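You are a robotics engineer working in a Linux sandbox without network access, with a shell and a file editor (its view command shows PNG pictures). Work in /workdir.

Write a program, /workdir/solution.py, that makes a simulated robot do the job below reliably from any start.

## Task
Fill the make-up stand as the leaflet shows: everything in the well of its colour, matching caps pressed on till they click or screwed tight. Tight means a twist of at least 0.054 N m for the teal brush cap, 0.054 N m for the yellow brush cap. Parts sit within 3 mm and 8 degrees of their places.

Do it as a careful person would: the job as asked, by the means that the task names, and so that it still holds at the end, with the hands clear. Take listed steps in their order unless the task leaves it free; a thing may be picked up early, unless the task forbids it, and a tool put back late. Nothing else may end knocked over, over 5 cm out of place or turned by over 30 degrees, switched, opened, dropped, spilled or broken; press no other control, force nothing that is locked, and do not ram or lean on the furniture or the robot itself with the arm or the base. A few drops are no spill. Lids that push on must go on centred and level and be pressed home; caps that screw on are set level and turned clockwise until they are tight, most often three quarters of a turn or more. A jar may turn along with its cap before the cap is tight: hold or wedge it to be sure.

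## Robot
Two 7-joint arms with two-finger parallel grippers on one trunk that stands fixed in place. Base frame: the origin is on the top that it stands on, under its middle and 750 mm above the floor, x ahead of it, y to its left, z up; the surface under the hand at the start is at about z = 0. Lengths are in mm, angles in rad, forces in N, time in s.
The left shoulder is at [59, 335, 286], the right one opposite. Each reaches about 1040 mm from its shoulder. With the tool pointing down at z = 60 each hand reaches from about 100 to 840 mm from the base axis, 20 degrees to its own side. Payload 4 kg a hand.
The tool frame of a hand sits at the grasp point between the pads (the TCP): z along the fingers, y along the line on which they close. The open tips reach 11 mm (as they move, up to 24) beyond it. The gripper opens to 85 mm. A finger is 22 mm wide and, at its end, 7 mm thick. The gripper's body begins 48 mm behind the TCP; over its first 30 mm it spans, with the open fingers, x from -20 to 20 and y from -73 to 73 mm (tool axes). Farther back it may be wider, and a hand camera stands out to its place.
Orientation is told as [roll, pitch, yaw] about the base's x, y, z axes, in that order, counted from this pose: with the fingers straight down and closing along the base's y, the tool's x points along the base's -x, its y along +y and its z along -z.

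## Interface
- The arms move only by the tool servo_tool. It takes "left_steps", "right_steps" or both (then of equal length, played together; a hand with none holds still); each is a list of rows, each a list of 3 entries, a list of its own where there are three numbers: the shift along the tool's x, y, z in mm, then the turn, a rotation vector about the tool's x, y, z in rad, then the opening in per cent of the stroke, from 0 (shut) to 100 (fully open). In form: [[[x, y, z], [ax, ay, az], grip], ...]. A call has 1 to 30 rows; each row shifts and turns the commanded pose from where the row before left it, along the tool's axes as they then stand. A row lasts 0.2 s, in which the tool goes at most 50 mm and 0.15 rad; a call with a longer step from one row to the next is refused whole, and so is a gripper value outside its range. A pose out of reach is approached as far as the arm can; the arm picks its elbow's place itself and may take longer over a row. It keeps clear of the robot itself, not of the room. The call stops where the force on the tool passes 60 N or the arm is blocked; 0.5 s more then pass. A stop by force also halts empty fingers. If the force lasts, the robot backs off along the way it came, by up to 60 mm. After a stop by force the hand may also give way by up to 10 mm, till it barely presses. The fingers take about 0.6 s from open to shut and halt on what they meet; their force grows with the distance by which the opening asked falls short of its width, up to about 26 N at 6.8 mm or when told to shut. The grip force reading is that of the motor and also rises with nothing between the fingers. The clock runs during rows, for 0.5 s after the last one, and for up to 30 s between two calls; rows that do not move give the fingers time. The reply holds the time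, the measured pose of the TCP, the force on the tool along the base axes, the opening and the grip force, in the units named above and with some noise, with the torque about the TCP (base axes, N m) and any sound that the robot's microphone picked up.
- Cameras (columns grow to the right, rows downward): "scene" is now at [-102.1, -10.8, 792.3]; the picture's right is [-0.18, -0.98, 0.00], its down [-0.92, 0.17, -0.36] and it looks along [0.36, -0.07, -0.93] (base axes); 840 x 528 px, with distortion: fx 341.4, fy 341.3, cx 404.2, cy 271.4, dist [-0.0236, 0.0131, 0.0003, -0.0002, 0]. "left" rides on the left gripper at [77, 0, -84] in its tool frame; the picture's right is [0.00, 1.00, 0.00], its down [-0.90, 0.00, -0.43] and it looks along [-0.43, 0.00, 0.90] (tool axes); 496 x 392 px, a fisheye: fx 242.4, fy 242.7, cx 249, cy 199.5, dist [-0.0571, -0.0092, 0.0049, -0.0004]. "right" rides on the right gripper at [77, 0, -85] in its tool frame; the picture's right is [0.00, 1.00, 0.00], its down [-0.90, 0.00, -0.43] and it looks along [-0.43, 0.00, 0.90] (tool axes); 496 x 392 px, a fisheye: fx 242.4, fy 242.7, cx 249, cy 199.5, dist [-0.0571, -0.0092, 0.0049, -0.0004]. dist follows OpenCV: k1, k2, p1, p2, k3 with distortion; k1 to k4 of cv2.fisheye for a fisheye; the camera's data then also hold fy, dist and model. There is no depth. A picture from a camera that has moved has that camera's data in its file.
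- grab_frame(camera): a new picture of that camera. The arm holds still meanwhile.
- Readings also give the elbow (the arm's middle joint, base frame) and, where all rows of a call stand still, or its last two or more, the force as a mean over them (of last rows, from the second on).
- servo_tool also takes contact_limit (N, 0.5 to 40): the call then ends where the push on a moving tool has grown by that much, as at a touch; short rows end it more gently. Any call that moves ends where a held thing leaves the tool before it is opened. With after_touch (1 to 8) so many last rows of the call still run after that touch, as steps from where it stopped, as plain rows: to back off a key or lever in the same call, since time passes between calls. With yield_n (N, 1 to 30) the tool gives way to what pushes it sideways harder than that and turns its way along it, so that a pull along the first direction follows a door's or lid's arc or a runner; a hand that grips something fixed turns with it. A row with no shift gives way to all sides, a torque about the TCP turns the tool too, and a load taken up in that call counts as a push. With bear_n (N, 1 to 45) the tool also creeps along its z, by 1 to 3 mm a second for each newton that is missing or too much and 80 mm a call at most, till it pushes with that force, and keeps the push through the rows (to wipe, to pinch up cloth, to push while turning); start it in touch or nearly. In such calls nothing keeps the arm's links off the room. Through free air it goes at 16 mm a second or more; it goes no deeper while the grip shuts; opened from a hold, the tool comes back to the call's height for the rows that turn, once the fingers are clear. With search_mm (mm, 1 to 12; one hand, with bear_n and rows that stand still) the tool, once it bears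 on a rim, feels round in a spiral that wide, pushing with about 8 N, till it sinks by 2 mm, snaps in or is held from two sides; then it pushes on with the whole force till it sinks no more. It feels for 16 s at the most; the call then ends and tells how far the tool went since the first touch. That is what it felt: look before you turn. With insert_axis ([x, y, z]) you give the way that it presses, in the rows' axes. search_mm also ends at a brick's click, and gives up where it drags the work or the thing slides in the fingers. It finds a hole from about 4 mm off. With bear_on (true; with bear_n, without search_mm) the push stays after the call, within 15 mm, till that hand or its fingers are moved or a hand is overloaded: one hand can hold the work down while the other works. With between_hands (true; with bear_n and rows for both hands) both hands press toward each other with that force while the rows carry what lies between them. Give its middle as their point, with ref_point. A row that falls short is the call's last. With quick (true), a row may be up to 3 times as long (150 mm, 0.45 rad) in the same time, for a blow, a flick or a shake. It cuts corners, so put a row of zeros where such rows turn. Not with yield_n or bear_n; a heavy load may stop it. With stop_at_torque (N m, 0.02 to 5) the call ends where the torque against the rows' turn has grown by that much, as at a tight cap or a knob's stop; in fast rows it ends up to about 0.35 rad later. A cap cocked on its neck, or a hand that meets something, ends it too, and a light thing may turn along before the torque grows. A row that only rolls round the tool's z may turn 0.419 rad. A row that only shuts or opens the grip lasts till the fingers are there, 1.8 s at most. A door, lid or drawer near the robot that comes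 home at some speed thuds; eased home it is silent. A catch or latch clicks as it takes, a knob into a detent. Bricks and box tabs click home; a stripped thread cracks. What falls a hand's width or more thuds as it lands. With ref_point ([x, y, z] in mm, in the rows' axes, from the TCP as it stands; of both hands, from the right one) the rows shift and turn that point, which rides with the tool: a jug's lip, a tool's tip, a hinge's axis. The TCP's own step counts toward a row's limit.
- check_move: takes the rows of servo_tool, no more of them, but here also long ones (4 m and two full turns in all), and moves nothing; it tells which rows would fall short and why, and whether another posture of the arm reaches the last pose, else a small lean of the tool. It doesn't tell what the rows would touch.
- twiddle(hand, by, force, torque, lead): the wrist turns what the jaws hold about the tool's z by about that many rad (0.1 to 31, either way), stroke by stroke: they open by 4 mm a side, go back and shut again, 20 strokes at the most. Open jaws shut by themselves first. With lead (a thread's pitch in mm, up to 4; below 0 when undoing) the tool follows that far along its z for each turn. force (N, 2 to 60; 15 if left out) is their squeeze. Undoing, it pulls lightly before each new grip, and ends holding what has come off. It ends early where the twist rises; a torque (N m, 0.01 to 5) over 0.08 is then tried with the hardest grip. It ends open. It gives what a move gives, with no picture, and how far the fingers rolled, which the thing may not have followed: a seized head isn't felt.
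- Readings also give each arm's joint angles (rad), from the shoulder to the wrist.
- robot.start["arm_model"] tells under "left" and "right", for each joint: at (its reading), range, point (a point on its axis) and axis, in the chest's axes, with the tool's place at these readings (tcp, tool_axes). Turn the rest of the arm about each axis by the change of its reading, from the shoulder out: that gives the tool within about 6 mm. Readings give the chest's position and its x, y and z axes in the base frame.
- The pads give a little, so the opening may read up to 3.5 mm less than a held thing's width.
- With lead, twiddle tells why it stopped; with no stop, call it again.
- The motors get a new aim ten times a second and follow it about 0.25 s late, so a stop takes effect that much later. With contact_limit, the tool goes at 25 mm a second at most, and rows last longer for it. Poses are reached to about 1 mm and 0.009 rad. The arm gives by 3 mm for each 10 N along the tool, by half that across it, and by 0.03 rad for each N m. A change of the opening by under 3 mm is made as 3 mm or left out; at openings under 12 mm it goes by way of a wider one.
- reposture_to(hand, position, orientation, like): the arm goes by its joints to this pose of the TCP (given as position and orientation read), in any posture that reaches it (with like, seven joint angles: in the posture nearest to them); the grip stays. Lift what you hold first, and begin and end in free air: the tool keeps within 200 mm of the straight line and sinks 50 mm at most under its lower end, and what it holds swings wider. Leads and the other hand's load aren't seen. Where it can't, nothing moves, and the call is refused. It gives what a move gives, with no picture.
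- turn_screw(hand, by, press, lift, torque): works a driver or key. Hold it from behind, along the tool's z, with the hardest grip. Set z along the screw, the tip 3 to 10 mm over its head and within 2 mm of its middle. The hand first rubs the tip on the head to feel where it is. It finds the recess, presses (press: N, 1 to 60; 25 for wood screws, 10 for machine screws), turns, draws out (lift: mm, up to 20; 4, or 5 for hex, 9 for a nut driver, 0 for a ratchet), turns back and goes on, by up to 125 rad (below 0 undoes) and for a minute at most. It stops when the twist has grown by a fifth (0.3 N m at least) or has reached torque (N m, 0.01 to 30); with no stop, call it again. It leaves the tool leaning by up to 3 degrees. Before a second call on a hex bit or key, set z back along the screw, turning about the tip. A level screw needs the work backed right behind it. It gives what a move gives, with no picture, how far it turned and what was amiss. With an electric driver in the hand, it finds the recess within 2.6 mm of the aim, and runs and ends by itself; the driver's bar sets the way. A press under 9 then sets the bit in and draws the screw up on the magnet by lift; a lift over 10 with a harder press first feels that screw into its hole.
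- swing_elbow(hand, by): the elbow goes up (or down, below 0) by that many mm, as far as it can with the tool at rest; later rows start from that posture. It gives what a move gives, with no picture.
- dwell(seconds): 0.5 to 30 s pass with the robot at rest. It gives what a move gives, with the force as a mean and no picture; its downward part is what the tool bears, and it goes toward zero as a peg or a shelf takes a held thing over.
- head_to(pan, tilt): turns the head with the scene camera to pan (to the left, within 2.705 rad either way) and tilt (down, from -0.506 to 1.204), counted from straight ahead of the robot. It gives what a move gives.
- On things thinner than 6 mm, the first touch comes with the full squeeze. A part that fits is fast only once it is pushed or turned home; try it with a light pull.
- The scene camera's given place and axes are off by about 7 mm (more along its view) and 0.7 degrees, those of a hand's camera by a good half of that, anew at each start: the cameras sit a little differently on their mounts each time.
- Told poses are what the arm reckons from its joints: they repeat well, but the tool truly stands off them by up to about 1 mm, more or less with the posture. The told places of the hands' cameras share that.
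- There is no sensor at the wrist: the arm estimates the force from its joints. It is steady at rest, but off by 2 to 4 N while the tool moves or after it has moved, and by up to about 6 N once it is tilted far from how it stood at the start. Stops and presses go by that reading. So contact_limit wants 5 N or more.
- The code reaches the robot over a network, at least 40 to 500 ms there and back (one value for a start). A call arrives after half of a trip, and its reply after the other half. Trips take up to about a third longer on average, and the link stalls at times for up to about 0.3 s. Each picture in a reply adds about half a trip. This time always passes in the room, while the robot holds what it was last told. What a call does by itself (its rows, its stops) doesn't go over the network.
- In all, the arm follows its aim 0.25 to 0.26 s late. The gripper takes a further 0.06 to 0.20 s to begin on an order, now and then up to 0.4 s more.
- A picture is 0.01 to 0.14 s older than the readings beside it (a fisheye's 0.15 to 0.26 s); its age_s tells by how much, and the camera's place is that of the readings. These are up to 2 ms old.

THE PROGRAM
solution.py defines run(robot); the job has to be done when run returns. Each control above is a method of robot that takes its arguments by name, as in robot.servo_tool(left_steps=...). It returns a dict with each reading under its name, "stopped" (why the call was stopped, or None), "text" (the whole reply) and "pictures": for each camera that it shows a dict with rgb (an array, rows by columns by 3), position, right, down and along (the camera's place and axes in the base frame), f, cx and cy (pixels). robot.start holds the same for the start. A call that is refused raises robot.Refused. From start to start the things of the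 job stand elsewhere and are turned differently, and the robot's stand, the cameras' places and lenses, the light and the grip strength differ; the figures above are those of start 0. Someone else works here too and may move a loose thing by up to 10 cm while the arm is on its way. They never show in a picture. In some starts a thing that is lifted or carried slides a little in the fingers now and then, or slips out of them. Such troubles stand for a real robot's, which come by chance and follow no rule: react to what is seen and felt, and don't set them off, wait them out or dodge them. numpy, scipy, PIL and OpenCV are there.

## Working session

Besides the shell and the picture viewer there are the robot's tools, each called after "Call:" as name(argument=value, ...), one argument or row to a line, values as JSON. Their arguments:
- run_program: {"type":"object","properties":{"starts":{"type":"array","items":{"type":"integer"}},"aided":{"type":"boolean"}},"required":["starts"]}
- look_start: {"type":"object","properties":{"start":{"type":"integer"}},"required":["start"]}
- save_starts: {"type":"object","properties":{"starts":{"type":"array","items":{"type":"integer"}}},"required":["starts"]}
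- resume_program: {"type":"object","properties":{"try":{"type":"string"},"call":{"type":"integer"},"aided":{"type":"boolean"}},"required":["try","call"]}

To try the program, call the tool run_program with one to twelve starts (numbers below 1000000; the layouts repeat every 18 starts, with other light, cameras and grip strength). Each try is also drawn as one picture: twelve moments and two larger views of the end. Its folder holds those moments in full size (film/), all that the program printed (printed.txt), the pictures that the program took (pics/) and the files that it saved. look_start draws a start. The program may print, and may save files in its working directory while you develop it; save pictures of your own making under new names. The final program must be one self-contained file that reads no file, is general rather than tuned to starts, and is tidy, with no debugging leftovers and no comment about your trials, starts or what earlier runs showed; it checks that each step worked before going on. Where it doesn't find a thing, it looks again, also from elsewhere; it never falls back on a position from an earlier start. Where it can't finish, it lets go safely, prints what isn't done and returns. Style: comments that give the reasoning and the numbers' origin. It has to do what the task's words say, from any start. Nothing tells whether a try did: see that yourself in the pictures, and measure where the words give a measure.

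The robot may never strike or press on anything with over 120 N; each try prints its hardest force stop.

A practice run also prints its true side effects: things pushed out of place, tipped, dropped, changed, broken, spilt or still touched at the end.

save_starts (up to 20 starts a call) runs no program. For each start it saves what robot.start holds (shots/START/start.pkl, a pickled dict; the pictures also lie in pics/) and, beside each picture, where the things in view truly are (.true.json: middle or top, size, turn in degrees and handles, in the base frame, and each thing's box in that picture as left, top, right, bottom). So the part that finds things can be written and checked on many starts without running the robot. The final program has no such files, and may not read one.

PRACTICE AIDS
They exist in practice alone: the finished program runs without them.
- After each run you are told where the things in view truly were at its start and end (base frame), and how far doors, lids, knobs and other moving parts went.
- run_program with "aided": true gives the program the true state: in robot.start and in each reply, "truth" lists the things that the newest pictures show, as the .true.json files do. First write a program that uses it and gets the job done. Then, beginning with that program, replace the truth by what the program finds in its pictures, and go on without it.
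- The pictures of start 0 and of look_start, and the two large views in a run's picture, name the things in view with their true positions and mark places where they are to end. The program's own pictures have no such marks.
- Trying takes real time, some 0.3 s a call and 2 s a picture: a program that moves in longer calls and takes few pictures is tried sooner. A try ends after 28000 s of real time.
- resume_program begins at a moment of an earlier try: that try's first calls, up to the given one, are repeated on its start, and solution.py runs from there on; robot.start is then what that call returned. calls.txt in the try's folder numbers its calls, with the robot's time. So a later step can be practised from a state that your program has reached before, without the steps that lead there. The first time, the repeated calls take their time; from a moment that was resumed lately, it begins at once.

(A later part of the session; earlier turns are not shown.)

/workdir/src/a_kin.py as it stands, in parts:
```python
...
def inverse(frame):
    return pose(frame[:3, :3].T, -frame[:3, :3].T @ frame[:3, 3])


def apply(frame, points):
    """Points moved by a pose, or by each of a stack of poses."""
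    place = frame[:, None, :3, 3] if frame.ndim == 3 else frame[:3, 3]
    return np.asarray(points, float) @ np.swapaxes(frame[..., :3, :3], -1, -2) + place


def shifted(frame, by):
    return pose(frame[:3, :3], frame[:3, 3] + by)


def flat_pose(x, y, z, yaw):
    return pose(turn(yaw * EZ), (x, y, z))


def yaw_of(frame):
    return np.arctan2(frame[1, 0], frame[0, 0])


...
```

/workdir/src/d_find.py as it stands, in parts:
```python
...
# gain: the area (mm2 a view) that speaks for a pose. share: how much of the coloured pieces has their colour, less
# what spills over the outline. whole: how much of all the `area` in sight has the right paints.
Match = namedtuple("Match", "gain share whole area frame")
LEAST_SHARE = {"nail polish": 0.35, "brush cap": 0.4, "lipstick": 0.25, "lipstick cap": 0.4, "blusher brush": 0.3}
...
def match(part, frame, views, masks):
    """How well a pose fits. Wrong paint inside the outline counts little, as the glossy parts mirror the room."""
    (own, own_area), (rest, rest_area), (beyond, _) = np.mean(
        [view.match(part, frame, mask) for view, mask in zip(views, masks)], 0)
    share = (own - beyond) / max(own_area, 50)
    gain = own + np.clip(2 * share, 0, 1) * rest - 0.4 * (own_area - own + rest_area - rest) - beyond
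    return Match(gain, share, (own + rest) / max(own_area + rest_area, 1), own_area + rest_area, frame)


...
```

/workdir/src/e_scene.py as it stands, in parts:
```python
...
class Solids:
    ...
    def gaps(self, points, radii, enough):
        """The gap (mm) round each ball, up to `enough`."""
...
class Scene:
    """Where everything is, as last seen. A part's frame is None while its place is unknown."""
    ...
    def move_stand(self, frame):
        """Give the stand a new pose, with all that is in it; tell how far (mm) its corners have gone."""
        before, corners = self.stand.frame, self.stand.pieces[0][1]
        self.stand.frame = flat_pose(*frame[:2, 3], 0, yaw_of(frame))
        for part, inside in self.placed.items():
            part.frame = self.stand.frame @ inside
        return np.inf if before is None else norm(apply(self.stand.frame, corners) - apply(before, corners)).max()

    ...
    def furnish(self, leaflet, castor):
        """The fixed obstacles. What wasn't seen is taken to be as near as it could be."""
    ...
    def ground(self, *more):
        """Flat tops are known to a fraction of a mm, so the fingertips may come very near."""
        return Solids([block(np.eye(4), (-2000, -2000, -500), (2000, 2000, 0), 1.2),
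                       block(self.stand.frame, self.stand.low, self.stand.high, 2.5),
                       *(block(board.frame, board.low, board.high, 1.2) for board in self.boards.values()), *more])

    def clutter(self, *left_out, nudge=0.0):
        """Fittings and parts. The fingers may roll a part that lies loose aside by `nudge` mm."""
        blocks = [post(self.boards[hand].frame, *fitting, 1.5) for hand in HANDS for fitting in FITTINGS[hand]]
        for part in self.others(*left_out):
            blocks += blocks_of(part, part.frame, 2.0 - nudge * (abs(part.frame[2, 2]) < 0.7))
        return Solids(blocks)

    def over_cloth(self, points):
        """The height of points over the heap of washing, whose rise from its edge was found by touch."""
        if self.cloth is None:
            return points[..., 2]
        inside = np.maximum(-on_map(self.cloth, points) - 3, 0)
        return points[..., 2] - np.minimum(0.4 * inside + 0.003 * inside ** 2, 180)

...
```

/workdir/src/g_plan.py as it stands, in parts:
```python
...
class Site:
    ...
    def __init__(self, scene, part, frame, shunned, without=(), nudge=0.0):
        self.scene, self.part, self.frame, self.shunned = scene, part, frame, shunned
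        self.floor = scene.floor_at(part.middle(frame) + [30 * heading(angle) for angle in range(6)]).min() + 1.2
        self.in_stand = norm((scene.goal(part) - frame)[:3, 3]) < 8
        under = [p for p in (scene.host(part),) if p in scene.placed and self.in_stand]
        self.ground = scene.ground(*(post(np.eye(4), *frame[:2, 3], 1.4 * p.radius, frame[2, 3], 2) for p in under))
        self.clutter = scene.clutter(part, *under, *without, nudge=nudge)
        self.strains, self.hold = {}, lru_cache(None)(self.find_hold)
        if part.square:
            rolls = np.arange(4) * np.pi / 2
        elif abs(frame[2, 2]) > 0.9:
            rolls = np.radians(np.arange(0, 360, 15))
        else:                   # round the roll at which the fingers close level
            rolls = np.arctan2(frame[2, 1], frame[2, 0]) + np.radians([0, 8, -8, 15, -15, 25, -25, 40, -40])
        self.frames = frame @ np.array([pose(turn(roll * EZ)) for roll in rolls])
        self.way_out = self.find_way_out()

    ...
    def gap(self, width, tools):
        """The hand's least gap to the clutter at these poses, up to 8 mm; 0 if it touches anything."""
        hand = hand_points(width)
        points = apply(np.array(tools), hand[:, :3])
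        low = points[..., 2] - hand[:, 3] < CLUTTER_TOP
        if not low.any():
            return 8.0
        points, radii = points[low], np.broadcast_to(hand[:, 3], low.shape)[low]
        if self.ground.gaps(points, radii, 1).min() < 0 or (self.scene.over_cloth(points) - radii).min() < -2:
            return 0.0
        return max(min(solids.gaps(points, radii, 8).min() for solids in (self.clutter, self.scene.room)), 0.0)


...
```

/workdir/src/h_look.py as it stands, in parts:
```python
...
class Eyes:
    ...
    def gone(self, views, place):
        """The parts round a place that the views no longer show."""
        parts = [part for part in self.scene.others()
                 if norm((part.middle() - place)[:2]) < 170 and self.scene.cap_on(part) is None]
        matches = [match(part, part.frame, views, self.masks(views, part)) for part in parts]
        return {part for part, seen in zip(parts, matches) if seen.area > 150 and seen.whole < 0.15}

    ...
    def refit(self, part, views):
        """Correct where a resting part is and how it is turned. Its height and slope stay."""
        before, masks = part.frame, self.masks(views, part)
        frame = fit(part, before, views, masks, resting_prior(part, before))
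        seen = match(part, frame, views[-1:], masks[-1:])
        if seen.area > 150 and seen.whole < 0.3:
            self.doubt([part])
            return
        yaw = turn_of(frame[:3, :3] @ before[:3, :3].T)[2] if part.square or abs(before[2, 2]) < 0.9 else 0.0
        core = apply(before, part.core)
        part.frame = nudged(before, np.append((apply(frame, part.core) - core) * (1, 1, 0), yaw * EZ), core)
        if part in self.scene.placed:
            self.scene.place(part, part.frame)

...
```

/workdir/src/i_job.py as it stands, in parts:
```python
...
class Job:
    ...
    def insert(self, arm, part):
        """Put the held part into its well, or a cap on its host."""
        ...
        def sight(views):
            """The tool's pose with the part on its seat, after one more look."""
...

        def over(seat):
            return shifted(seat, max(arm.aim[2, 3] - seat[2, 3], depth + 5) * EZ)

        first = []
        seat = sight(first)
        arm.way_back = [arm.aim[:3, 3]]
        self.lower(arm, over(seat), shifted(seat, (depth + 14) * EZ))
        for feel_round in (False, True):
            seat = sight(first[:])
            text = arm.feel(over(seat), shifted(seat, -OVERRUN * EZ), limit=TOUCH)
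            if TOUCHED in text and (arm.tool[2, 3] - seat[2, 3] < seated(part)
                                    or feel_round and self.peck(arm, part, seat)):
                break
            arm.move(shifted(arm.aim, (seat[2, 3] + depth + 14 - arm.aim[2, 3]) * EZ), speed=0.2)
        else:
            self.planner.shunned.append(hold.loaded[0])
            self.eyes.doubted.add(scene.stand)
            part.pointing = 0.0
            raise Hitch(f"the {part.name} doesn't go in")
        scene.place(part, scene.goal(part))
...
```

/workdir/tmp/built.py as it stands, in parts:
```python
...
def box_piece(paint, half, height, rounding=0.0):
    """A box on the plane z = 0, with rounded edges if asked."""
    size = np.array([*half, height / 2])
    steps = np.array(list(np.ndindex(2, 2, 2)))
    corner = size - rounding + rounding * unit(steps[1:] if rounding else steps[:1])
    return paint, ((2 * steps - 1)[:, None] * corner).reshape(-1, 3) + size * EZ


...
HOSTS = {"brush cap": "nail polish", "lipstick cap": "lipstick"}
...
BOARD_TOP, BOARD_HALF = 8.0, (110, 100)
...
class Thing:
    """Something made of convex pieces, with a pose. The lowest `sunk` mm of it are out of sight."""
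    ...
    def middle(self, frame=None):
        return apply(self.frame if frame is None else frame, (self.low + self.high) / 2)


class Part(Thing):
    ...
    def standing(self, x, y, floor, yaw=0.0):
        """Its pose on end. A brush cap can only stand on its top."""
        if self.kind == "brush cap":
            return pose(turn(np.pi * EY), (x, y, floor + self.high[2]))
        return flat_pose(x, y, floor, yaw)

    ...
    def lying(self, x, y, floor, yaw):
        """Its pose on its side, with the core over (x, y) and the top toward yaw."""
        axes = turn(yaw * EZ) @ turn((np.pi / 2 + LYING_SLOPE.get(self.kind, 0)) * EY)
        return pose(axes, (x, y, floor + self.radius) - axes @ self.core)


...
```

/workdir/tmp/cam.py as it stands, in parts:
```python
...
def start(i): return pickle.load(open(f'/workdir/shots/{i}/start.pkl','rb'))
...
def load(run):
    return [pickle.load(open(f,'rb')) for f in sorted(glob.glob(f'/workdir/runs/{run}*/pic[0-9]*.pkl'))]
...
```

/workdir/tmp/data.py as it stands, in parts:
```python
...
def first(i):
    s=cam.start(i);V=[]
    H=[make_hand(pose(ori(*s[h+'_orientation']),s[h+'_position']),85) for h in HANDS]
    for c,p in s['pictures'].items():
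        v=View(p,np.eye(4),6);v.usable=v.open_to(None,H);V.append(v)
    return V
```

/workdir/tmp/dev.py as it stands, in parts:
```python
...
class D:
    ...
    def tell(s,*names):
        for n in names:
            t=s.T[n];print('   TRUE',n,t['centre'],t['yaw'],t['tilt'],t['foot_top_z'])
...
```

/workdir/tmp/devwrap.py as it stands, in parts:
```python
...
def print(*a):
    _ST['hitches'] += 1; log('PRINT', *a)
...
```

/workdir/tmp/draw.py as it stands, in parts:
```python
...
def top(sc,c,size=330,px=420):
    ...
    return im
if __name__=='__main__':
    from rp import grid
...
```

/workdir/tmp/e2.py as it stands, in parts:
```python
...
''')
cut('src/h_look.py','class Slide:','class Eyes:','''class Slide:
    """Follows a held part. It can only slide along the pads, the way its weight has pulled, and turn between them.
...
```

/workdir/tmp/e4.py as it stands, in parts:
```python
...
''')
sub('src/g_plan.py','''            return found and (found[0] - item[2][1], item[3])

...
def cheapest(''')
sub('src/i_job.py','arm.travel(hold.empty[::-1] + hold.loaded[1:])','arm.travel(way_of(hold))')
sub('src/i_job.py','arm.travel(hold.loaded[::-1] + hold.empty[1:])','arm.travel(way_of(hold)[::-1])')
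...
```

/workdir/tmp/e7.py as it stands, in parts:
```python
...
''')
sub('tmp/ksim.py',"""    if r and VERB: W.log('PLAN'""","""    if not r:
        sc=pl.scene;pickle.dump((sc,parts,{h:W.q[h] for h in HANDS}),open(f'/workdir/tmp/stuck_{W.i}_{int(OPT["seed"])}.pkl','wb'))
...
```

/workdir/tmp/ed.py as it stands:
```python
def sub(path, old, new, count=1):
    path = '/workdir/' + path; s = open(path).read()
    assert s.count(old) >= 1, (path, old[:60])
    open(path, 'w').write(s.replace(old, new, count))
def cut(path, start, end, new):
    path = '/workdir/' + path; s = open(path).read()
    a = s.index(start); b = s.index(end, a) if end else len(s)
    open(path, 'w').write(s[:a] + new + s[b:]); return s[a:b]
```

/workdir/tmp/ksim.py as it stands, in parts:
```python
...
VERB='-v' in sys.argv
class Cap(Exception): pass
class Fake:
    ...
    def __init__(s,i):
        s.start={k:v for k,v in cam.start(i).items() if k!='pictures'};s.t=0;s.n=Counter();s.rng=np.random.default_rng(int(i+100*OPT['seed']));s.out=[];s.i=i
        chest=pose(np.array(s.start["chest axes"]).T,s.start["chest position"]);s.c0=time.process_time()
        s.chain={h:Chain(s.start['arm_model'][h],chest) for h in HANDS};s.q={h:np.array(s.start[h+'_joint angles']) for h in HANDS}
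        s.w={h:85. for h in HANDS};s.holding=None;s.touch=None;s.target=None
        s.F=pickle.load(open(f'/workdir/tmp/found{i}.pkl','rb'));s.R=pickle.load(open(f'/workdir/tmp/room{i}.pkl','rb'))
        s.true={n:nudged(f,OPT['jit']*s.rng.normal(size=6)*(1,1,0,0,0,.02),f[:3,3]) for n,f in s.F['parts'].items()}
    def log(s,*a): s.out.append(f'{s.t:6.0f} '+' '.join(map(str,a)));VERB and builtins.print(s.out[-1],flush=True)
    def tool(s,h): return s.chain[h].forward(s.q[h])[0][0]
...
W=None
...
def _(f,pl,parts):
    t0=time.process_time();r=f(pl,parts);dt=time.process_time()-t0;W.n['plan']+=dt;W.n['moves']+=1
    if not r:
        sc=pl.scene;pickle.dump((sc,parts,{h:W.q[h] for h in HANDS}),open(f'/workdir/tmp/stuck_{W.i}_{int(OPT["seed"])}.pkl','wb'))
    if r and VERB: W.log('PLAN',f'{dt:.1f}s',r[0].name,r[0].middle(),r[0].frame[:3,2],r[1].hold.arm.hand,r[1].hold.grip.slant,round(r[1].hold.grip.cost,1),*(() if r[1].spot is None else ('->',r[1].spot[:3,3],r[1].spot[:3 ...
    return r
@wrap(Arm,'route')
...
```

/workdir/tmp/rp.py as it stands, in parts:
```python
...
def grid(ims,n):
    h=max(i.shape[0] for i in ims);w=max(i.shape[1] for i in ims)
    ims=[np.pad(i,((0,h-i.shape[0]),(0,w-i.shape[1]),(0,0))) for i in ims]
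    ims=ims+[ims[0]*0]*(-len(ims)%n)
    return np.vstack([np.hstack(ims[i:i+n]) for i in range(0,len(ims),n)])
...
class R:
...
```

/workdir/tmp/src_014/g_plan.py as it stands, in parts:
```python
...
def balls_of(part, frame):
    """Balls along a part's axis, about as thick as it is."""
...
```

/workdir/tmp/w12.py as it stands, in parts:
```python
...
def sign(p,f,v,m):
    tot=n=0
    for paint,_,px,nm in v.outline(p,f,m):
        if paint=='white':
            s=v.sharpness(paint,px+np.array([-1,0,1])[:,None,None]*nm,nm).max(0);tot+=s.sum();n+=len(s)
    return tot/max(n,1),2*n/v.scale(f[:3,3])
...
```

View /workdir/tmp/o.png

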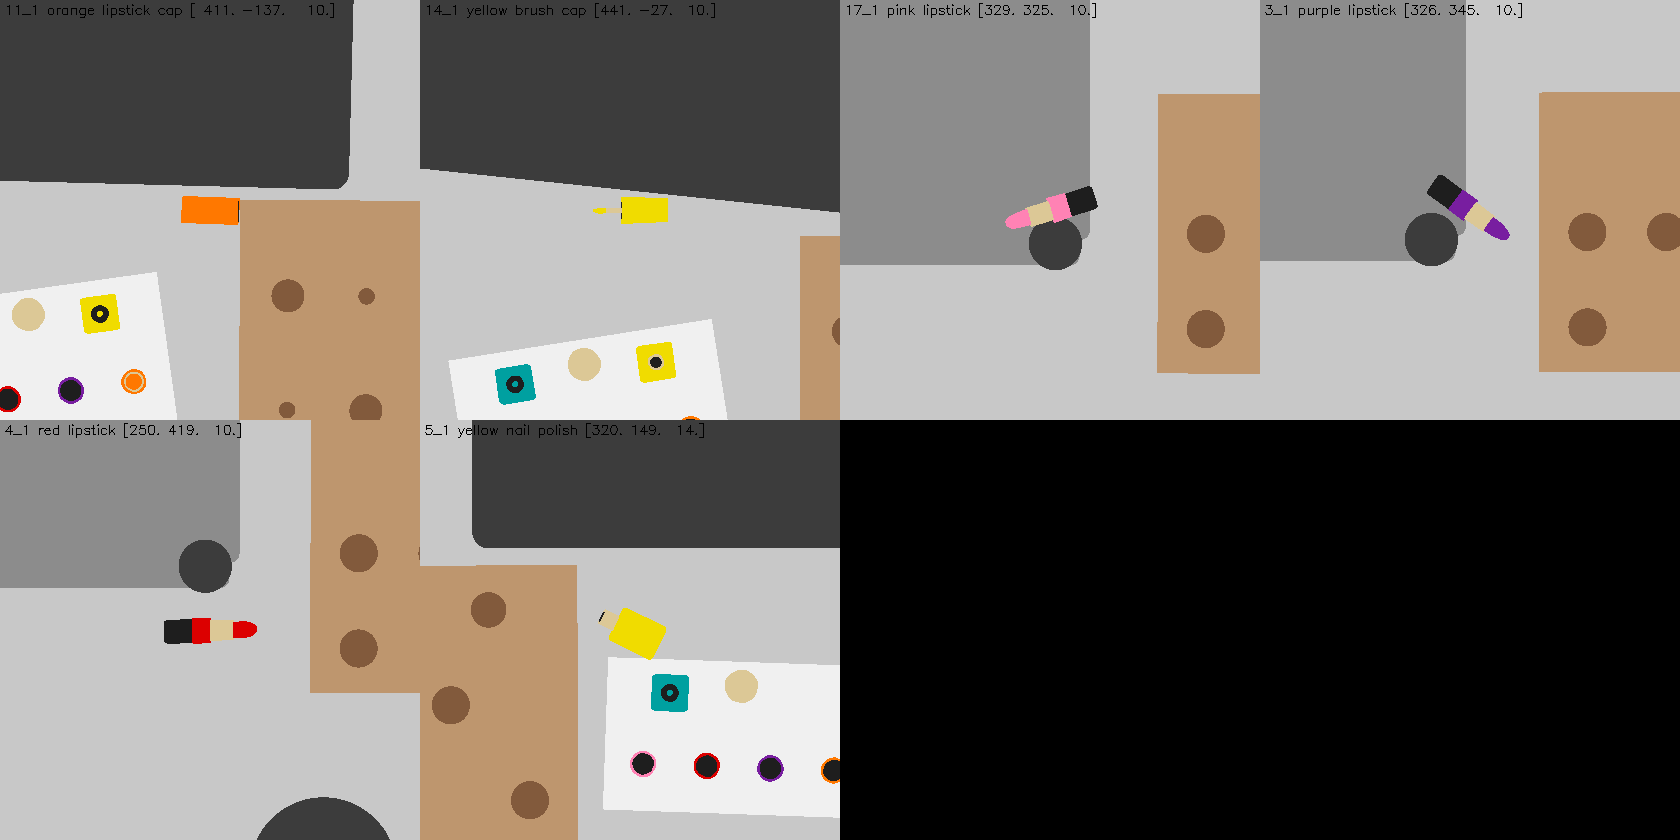

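```bash
cd /workdir/tmp; cat > w15.py <<'EOF'
from draw import *
from rp import grid
ims=[]
def scene(i):
    F=pickle.load(open(f'found{i}.pkl','rb'));R=pickle.load(open(f'room{i}.pkl','rb'));sc=Scene()
    sc.boards={h:Thing(h,[box_piece('wood',BOARD_HALF,BOARD_TOP)],flat_pose(*b[:2,3],0,yaw_of(b))) for h,b in F['boards'].items()}
    sc.furnish(*R[:2]);sc.cloth=R[2];sc.move_stand(F['stand'])
    for p in sc.parts: p.frame=F['parts'][p.name]
    return sc
if __name__=='__main__':
    for i in range(18):
        im=top(scene(i),(280,0),1060,530)[140:390];im=im.copy();cv2.putText(im,str(i),(260,240),0,.6,(0,0,255),2);ims.append(np.pad(im,((1,1),(1,1),(0,0))))
    cv2.imwrite('o.png',grid(ims,3))
EOF
python3 w15.py; grep -c "left the tool\|slipped out\|out of the hand" ../runs/0{14,17,20}_*/log.txt
```

```text
../runs/014_start10/log.txt:7
../runs/014_start8/log.txt:3
../runs/017_start1/log.txt:0
../runs/017_start7/log.txt:6
../runs/017_start8/log.txt:0
../runs/017_start9/log.txt:0
../runs/020_start15/log.txt:0
../runs/020_start4/log.txt:0
../runs/020_start5/log.txt:0
../runs/020_start6/log.txt:0
../runs/020_start7/log.txt:3
../runs/020_start9/log.txt:0
```

View /workdir/tmp/o.png

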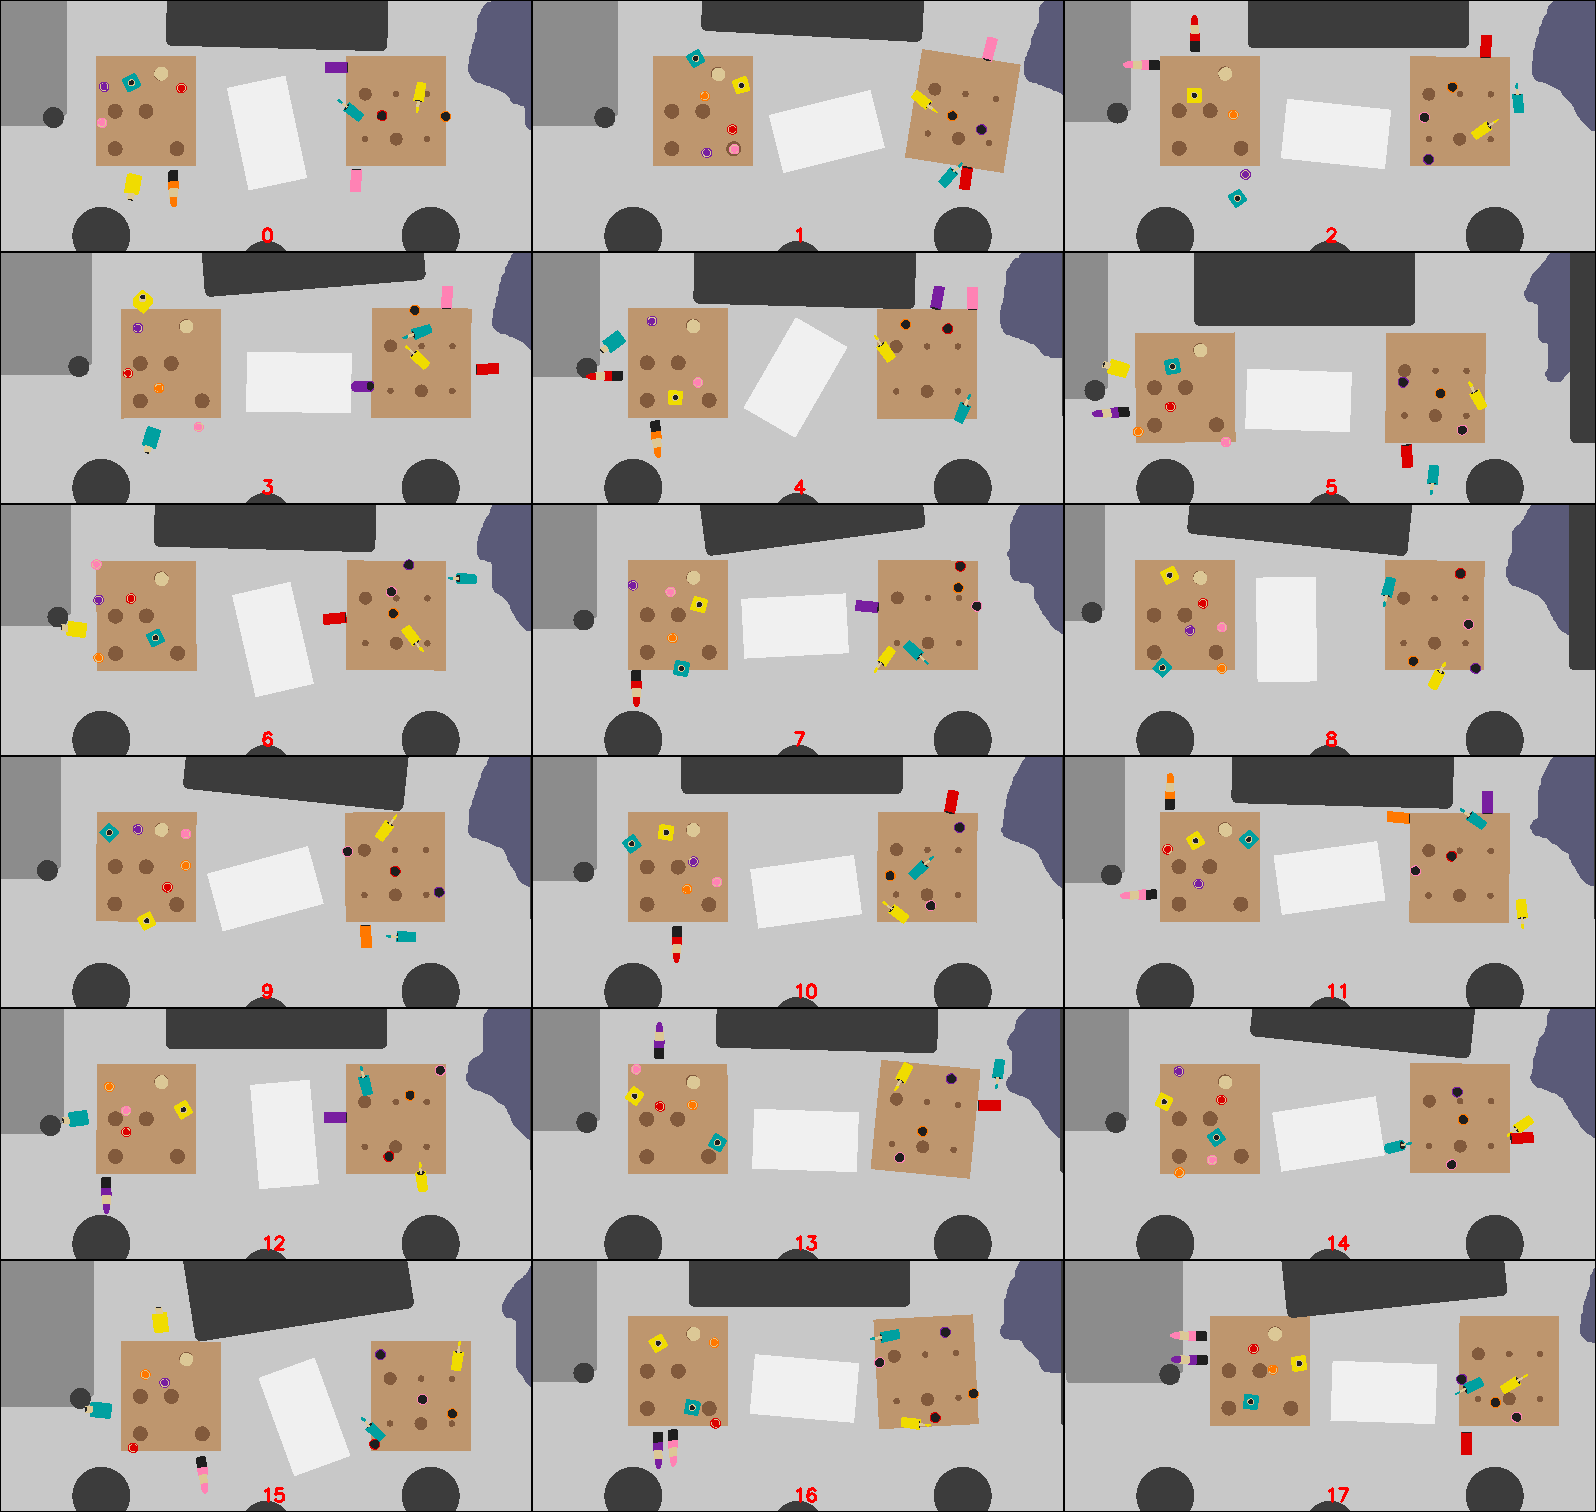

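```bash
cd /workdir/tmp; sed -n 20,100p ../src/d_find.py; python3 - <<'EOF'
import json,pickle,sys,numpy as np
sys.path.insert(0,'/workdir/src')
from i_job import *
for i in range(18):
    T=json.load(open(f'/workdir/shots/{i}/pics/000_scene.true.json'));T=T if isinstance(T,list) else T.get('things')
    R=pickle.load(open(f'room{i}.pkl','rb'))
    t=[t for t in T if 'leaf' in t['name']]
    if i==0: print([t['name'] for t in T],t)
    if t: print(i,np.round(apply(inverse(flat_pose(*R[0][:3,3],np.arctan2(-R[0][0,1],R[0][1,1]))),t[0]['centre']),1),round(np.degrees(np.arctan2(-R[0][0,1],R[0][1,1]))-t[0]['yaw'],1),end='; ')
EOF
```

```text
        total, count = total + shown * sample(view.paints[paint], pixels), count + shown
    return total / np.maximum(count, 1)


def on_map(image, points):
    """Look points up in a map of the table."""
    cells = (np.asarray(points)[..., :2] - TABLE[0, 0, :2]) / CELL
    return sample(image, np.clip(cells, 0, np.array(image.shape) - 1)[..., ::-1])


def locate(views, marks, yaws, where=True):
    """The flat pose at which marks of (paint, point, weight) fit the views best, and how well (up to 1)."""
    maps = {}
    for paint, point, _ in marks:
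        if (paint, point[2]) not in maps:
            seen = likeness(views, [view.usable for view in views], paint, TABLE + point[2] * EZ)
            maps[paint, point[2]] = cv2.blur(seen.astype(np.float32), (3, 3))
    best, frame = -np.inf, None
    for yaw in yaws:
        total = 0
        for paint, point, weight in marks:
            cells = np.rint(turn(yaw * EZ) @ point / CELL).astype(int)
            total = total + weight * np.roll(maps[paint, point[2]], -cells[:2], (0, 1))
        _, score, _, (j, i) = cv2.minMaxLoc(np.where(where, total, -99))
        if score > best:
            best, frame = score, flat_pose(*TABLE[i, j], yaw)
    return frame, best / sum(max(weight, 0) for _, _, weight in marks)


def find_board(views, hand):
    """The wooden board on this hand's side, or None."""
    edge = [(i * BOARD_HALF[0], j * BOARD_HALF[1]) for i in (-1, -0.5, 0, 0.5, 1) for j in (-1, -0.5, 0, 0.5, 1)
            if max(abs(i), abs(j)) == 1]
    marks = [("wood", (x * size, y * size, BOARD_TOP), weight)
             for x, y in edge for size, weight in ((0.5, 0.5), (0.95, 1), (1.05, -1))]
    side = TABLE[..., 1] > 0 if hand == "left" else TABLE[..., 1] < 0
    frame, score = locate(views, marks, np.radians(np.arange(-30, 31, 3)), side)
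    if score < 0.35:
        return None
    board = Thing(hand + " board", [box_piece("wood", BOARD_HALF, BOARD_TOP)])
    board.frame = level(fit(board, frame, views, [view.usable for view in views], level_prior(0)))
    return board


def find_leaflet(views):
    """The pose of the middle of the leaflet's foot (x away from the robot), by its print; or None."""
    printed = [(193, 128), (92, 128), (-120, 134), (-180, 134), (179, 82), (163, 82), (148, 70), (132, 70),
               (42, 92), (42, 70), (-22, 82), (-39, 82), (-59, 92), (-57, 70), (-72, 70), (-20, 60), (-45, 50),
               (-80, 55), (-125, 82), (-151, 82), (-175, 82), (-118, 55), (-141, 55), (-162, 55), (-184, 55)]
    blank = [(u, 15) for u in (185, 90, -10, -60, -110, -150, -190)] + \
            [(u, 110) for u in (160, 120, 65, 10, -20, -85, -120, -150, -185)] + \
            [(u, 92) for u in (110, 80, 15, -92)] + [(-30, 128), (-70, 128), (-15, 35), (-95, 35)]
    cos, sin = np.cos(LEAFLET_SLOPE), np.sin(LEAFLET_SLOPE)
    marks = [("ink", (up * cos, left, up * sin + 2), weight)
             for points, weight in ((printed, 1), (blank, -1)) for left, up in points]
    frame, score = locate(views, marks, np.radians(np.arange(-30, 31, 1.5)))
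    return frame if score > 0.3 else None


def find_trolley(views, board):
    """The pose of the trolley's castor nearest to the robot's middle, or None. It stands beyond the left board."""
    marks = [("hole", (0, 0, 14), 1), ("black", (0, 0, 14), 1), ("black", (0, 186, 14), 1)]
    for angle in np.arange(6) * np.pi / 3:
        marks += [("black", (*8 * heading(angle)[:2], 14), 0.5), ("black", (*36 * heading(angle)[:2], 14), -1)]
    ahead, left, _ = np.moveaxis(TABLE - board.frame[:3, 3], -1, 0)
    frame, score = locate(views, marks, [0.0], (abs(ahead) < 150) & (left > 120) & (left < 330))
    return frame if score > 0.25 else None


def find_cloth(views, board):
    """A map of the distance (mm, below 0 inside) to the dark heap of washing beyond the right board."""
    light = np.zeros(TABLE.shape[:2], bool)
    for view in views:
        pixels = view.project(TABLE + 5 * EZ)
        light |= (sample(view.usable, pixels) > 0) & (sample(view.paints["dark"], pixels) < 0.5)
    ahead, left, _ = np.moveaxis(TABLE - board.frame[:3, 3], -1, 0)
    dark = (~light & (left < -BOARD_HALF[1]) & (ahead > -BOARD_HALF[0])).astype(np.uint8)
    dark = cv2.morphologyEx(dark, cv2.MORPH_CLOSE, np.ones((3, 3), np.uint8))
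    dark = cv2.morphologyEx(dark, cv2.MORPH_OPEN, cv2.getStructuringElement(cv2.MORPH_ELLIPSE, (15, 15)))
    dark = cv2.morphologyEx(dark, cv2.MORPH_CLOSE, np.ones((15, 15), np.uint8))
    return CELL * (cv2.distanceTransform(1 - dark, cv2.DIST_L2, 5) - cv2.distanceTransform(dark, cv2.DIST_L2, 5))
['make-up stand', 'pink lipstick', 'red lipstick', 'purple lipstick', 'orange lipstick', 'teal nail polish', 'yellow nail polish', 'blue blusher brush', 'pink lipstick cap', 'red lipstick cap', 'purple lipstick cap', 'orange lipstick cap', 'teal brush cap', 'yellow brush cap', 'make-up stand leaflet', 'cream trolley'] [{'name': 'make-up stand leaflet', 'centre': [538.0, -24.0, 133.0], 'size': [420.0, 193.0, 265.0], 'yaw': -92.0, 'tilt': 0, 'foot_top_z': [0.0, 265.0], 'box': [261, 54, 455, 203]}]
0 [ 97.   -0.5 133. ] 90.5; 1 [ 96.4  -5.  133. ] 90.0; 2 [ 95.  -3. 133.] 90.0; 3 [ 92.5   2.8 133. ] 90.5; 4 [ 95.8   8.5 133. ] 89.5; 5 [ 95.   2. 133.] 90.0; 6 [ 97.8   9.6 133. ] 89.5; 8 [ 91.3   1.6 133. ] 89.0; 9 [ 97.5   0.2 133. ] 90.0; 10 [ 95.   1. 133.] 90.0; 11 [ 98.    0.6 133. ] 90.5; 12 [ 98.  -1. 133.] 90.0; 13 [ 96.   -0.5 133. ] 89.5; 14 [ 92.8  -2.3 133. ] 90.0; 15 [ 97.3   6.9 133. ] 91.0; 16 [ 96.   2. 133.] 90.0; 17 [ 98.4  -1.3 133. ] 91.0; 
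```

```bash
cd /workdir/tmp; cat > e8.py <<'EOF'
from ed import *
sub('src/g_plan.py','''        self.scene, self.part, self.frame, self.shunned = scene, part, frame, shunned
''','''        self.scene, self.part, self.frame, self.shunned, self.nudge = scene, part, frame, shunned, nudge
''')
sub('src/g_plan.py','''        return max(min(solids.gaps(points, radii, 8).min() for solids in (self.clutter, self.scene.room)), 0.0)
''','''        # Where need be, a hand that feels its way also uses up most of the margin round the furniture.
        return max(min(self.clutter.gaps(points, radii, 8).min(),
                       self.scene.room.gaps(points, radii - 0.8 * self.nudge, 8).min()), 0.0)
''')
sub('src/d_find.py','''whole: how much of all the `area` in sight has the right paints.
Match = namedtuple("Match", "gain share whole area frame")''','''whole: how much of all in sight has the right paints. plain: enough colour is in sight to tell.
Match = namedtuple("Match", "gain share whole plain frame")''')
sub('src/d_find.py','own_area + rest_area, frame)','own_area > 100, frame)')
sub('src/h_look.py','seen.area > 150 and seen.whole < 0.15','seen.plain and seen.whole < 0.15')
sub('src/h_look.py','seen.area > 150 and seen.whole < 0.3','seen.plain and max(seen.share, seen.whole) < 0.3')
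sub('src/i_job.py','''        for feel_round in (False, True):
            seat = sight(first[:])
''','''        for attempt in ("as seen", "as gripped", "feeling round"):      # glare can feign a slide
            seat = sight(first[:])
            if attempt == "as gripped":
                seat = seat @ arm.held @ inverse(self.eyes.slide.gripped)
''')
sub('src/i_job.py','or feel_round and self.peck','or attempt == "feeling round" and self.peck')
sub('tmp/ksim.py','''        s.true={n:nudged''','''        if i>=18: s.generate()
        s.true={n:nudged''')
sub('tmp/ksim.py','cam.start(i)','cam.start(i%18)')
sub('tmp/ksim.py',"found{i}.pkl","found{i%18}.pkl");sub('tmp/ksim.py',"room{i}.pkl","room{i%18}.pkl")
sub('tmp/ksim.py','''    def log(s,*a)''','''    def generate(s):
        g=np.random.default_rng(s.i);sc=Scene();B=s.F['boards'];mid=(B['left'][:3,3]+B['right'][:3,3])/2
        j=g.integers(18);F=pickle.load(open(f'/workdir/tmp/found{j}.pkl','rb'));L=pickle.load(open(f'/workdir/tmp/room{j}.pkl','rb'))[0]
        s.R=(shifted(L,(mid-(F['boards']['left'][:3,3]+F['boards']['right'][:3,3])/2)*(1,1,0)),*s.R[1:])
        sc.boards={h:Thing(h,[box_piece('wood',BOARD_HALF,BOARD_TOP)],flat_pose(*b[:2,3],0,yaw_of(b))) for h,b in B.items()}
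        sc.furnish(*s.R[:2]);sc.cloth=s.R[2];sc.move_stand(s.F['stand'])
        for p in sc.parts:
            b=sc.boards['right' if p.kind in HOSTS else 'left'].frame
            while p.frame is None:
                xy=g.uniform(-1,1,2)*(np.array(BOARD_HALF)+(25 if p.kind=='brush cap' else 16));out=abs(xy)-BOARD_HALF;yaw=g.uniform(0,6.28)
                if p.kind=='blusher brush': f=inverse(b)@s.F['parts'][p.name]
                elif p.kind=='brush cap': f=p.lying(*xy,8*(out.max()<0),yaw)
                elif out.max()<0: f=p.standing(*xy,8,yaw)
                else:
                    k=out.argmax();d=np.eye(2)[k]*np.sign(xy[k]);xy[k]=d[k]*(BOARD_HALF[k]+g.uniform(1,9)+p.core[2])
                    f=p.lying(*xy,0,np.arctan2(d[1],d[0])+g.normal()*(.2 if p.square else .03))
                f=b@f;bl=balls_of(p,f)
                if p.kind=='blusher brush' or sc.clutter(p).gaps(bl[:,:3],bl[:,3],20).min()>(8 if f[2,2]>.9 else -1) and sc.room.gaps(bl[:,:3],bl[:,3],9).min()>-8 and sc.ground().gaps(bl[:,:3],bl[:,3]*.7,9).min()>-1.5 and sc.over_cloth(p.middle(f)*(1,1,0))>-1: p.frame=f
        s.F['parts']={p.name:p.frame for p in sc.parts}
    def log(s,*a)''')
sub('tmp/ksim.py',"""'wb'))
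    if r and VERB""","""'wb'));W.log('STUCK',[(p.name,p.middle(),p.frame[:3,2]) for p in parts]);raise Cap()
    if r and VERB""")
EOF
python3 e8.py; rm stuck*; cd ..; ./build.sh dev; cd tmp; (python3 ksim.py jit=1 seed=2 cpu=200 11 17 $(seq 18 71) > k3.txt 2>&1 &) ; sleep 100; cut -c1-170 k3.txt
```

```text
2377 solution.py
== 11 ok t=968 cpu=53 route=5 calls=217 pics=99 plan=37 moves=17 swings=27
```

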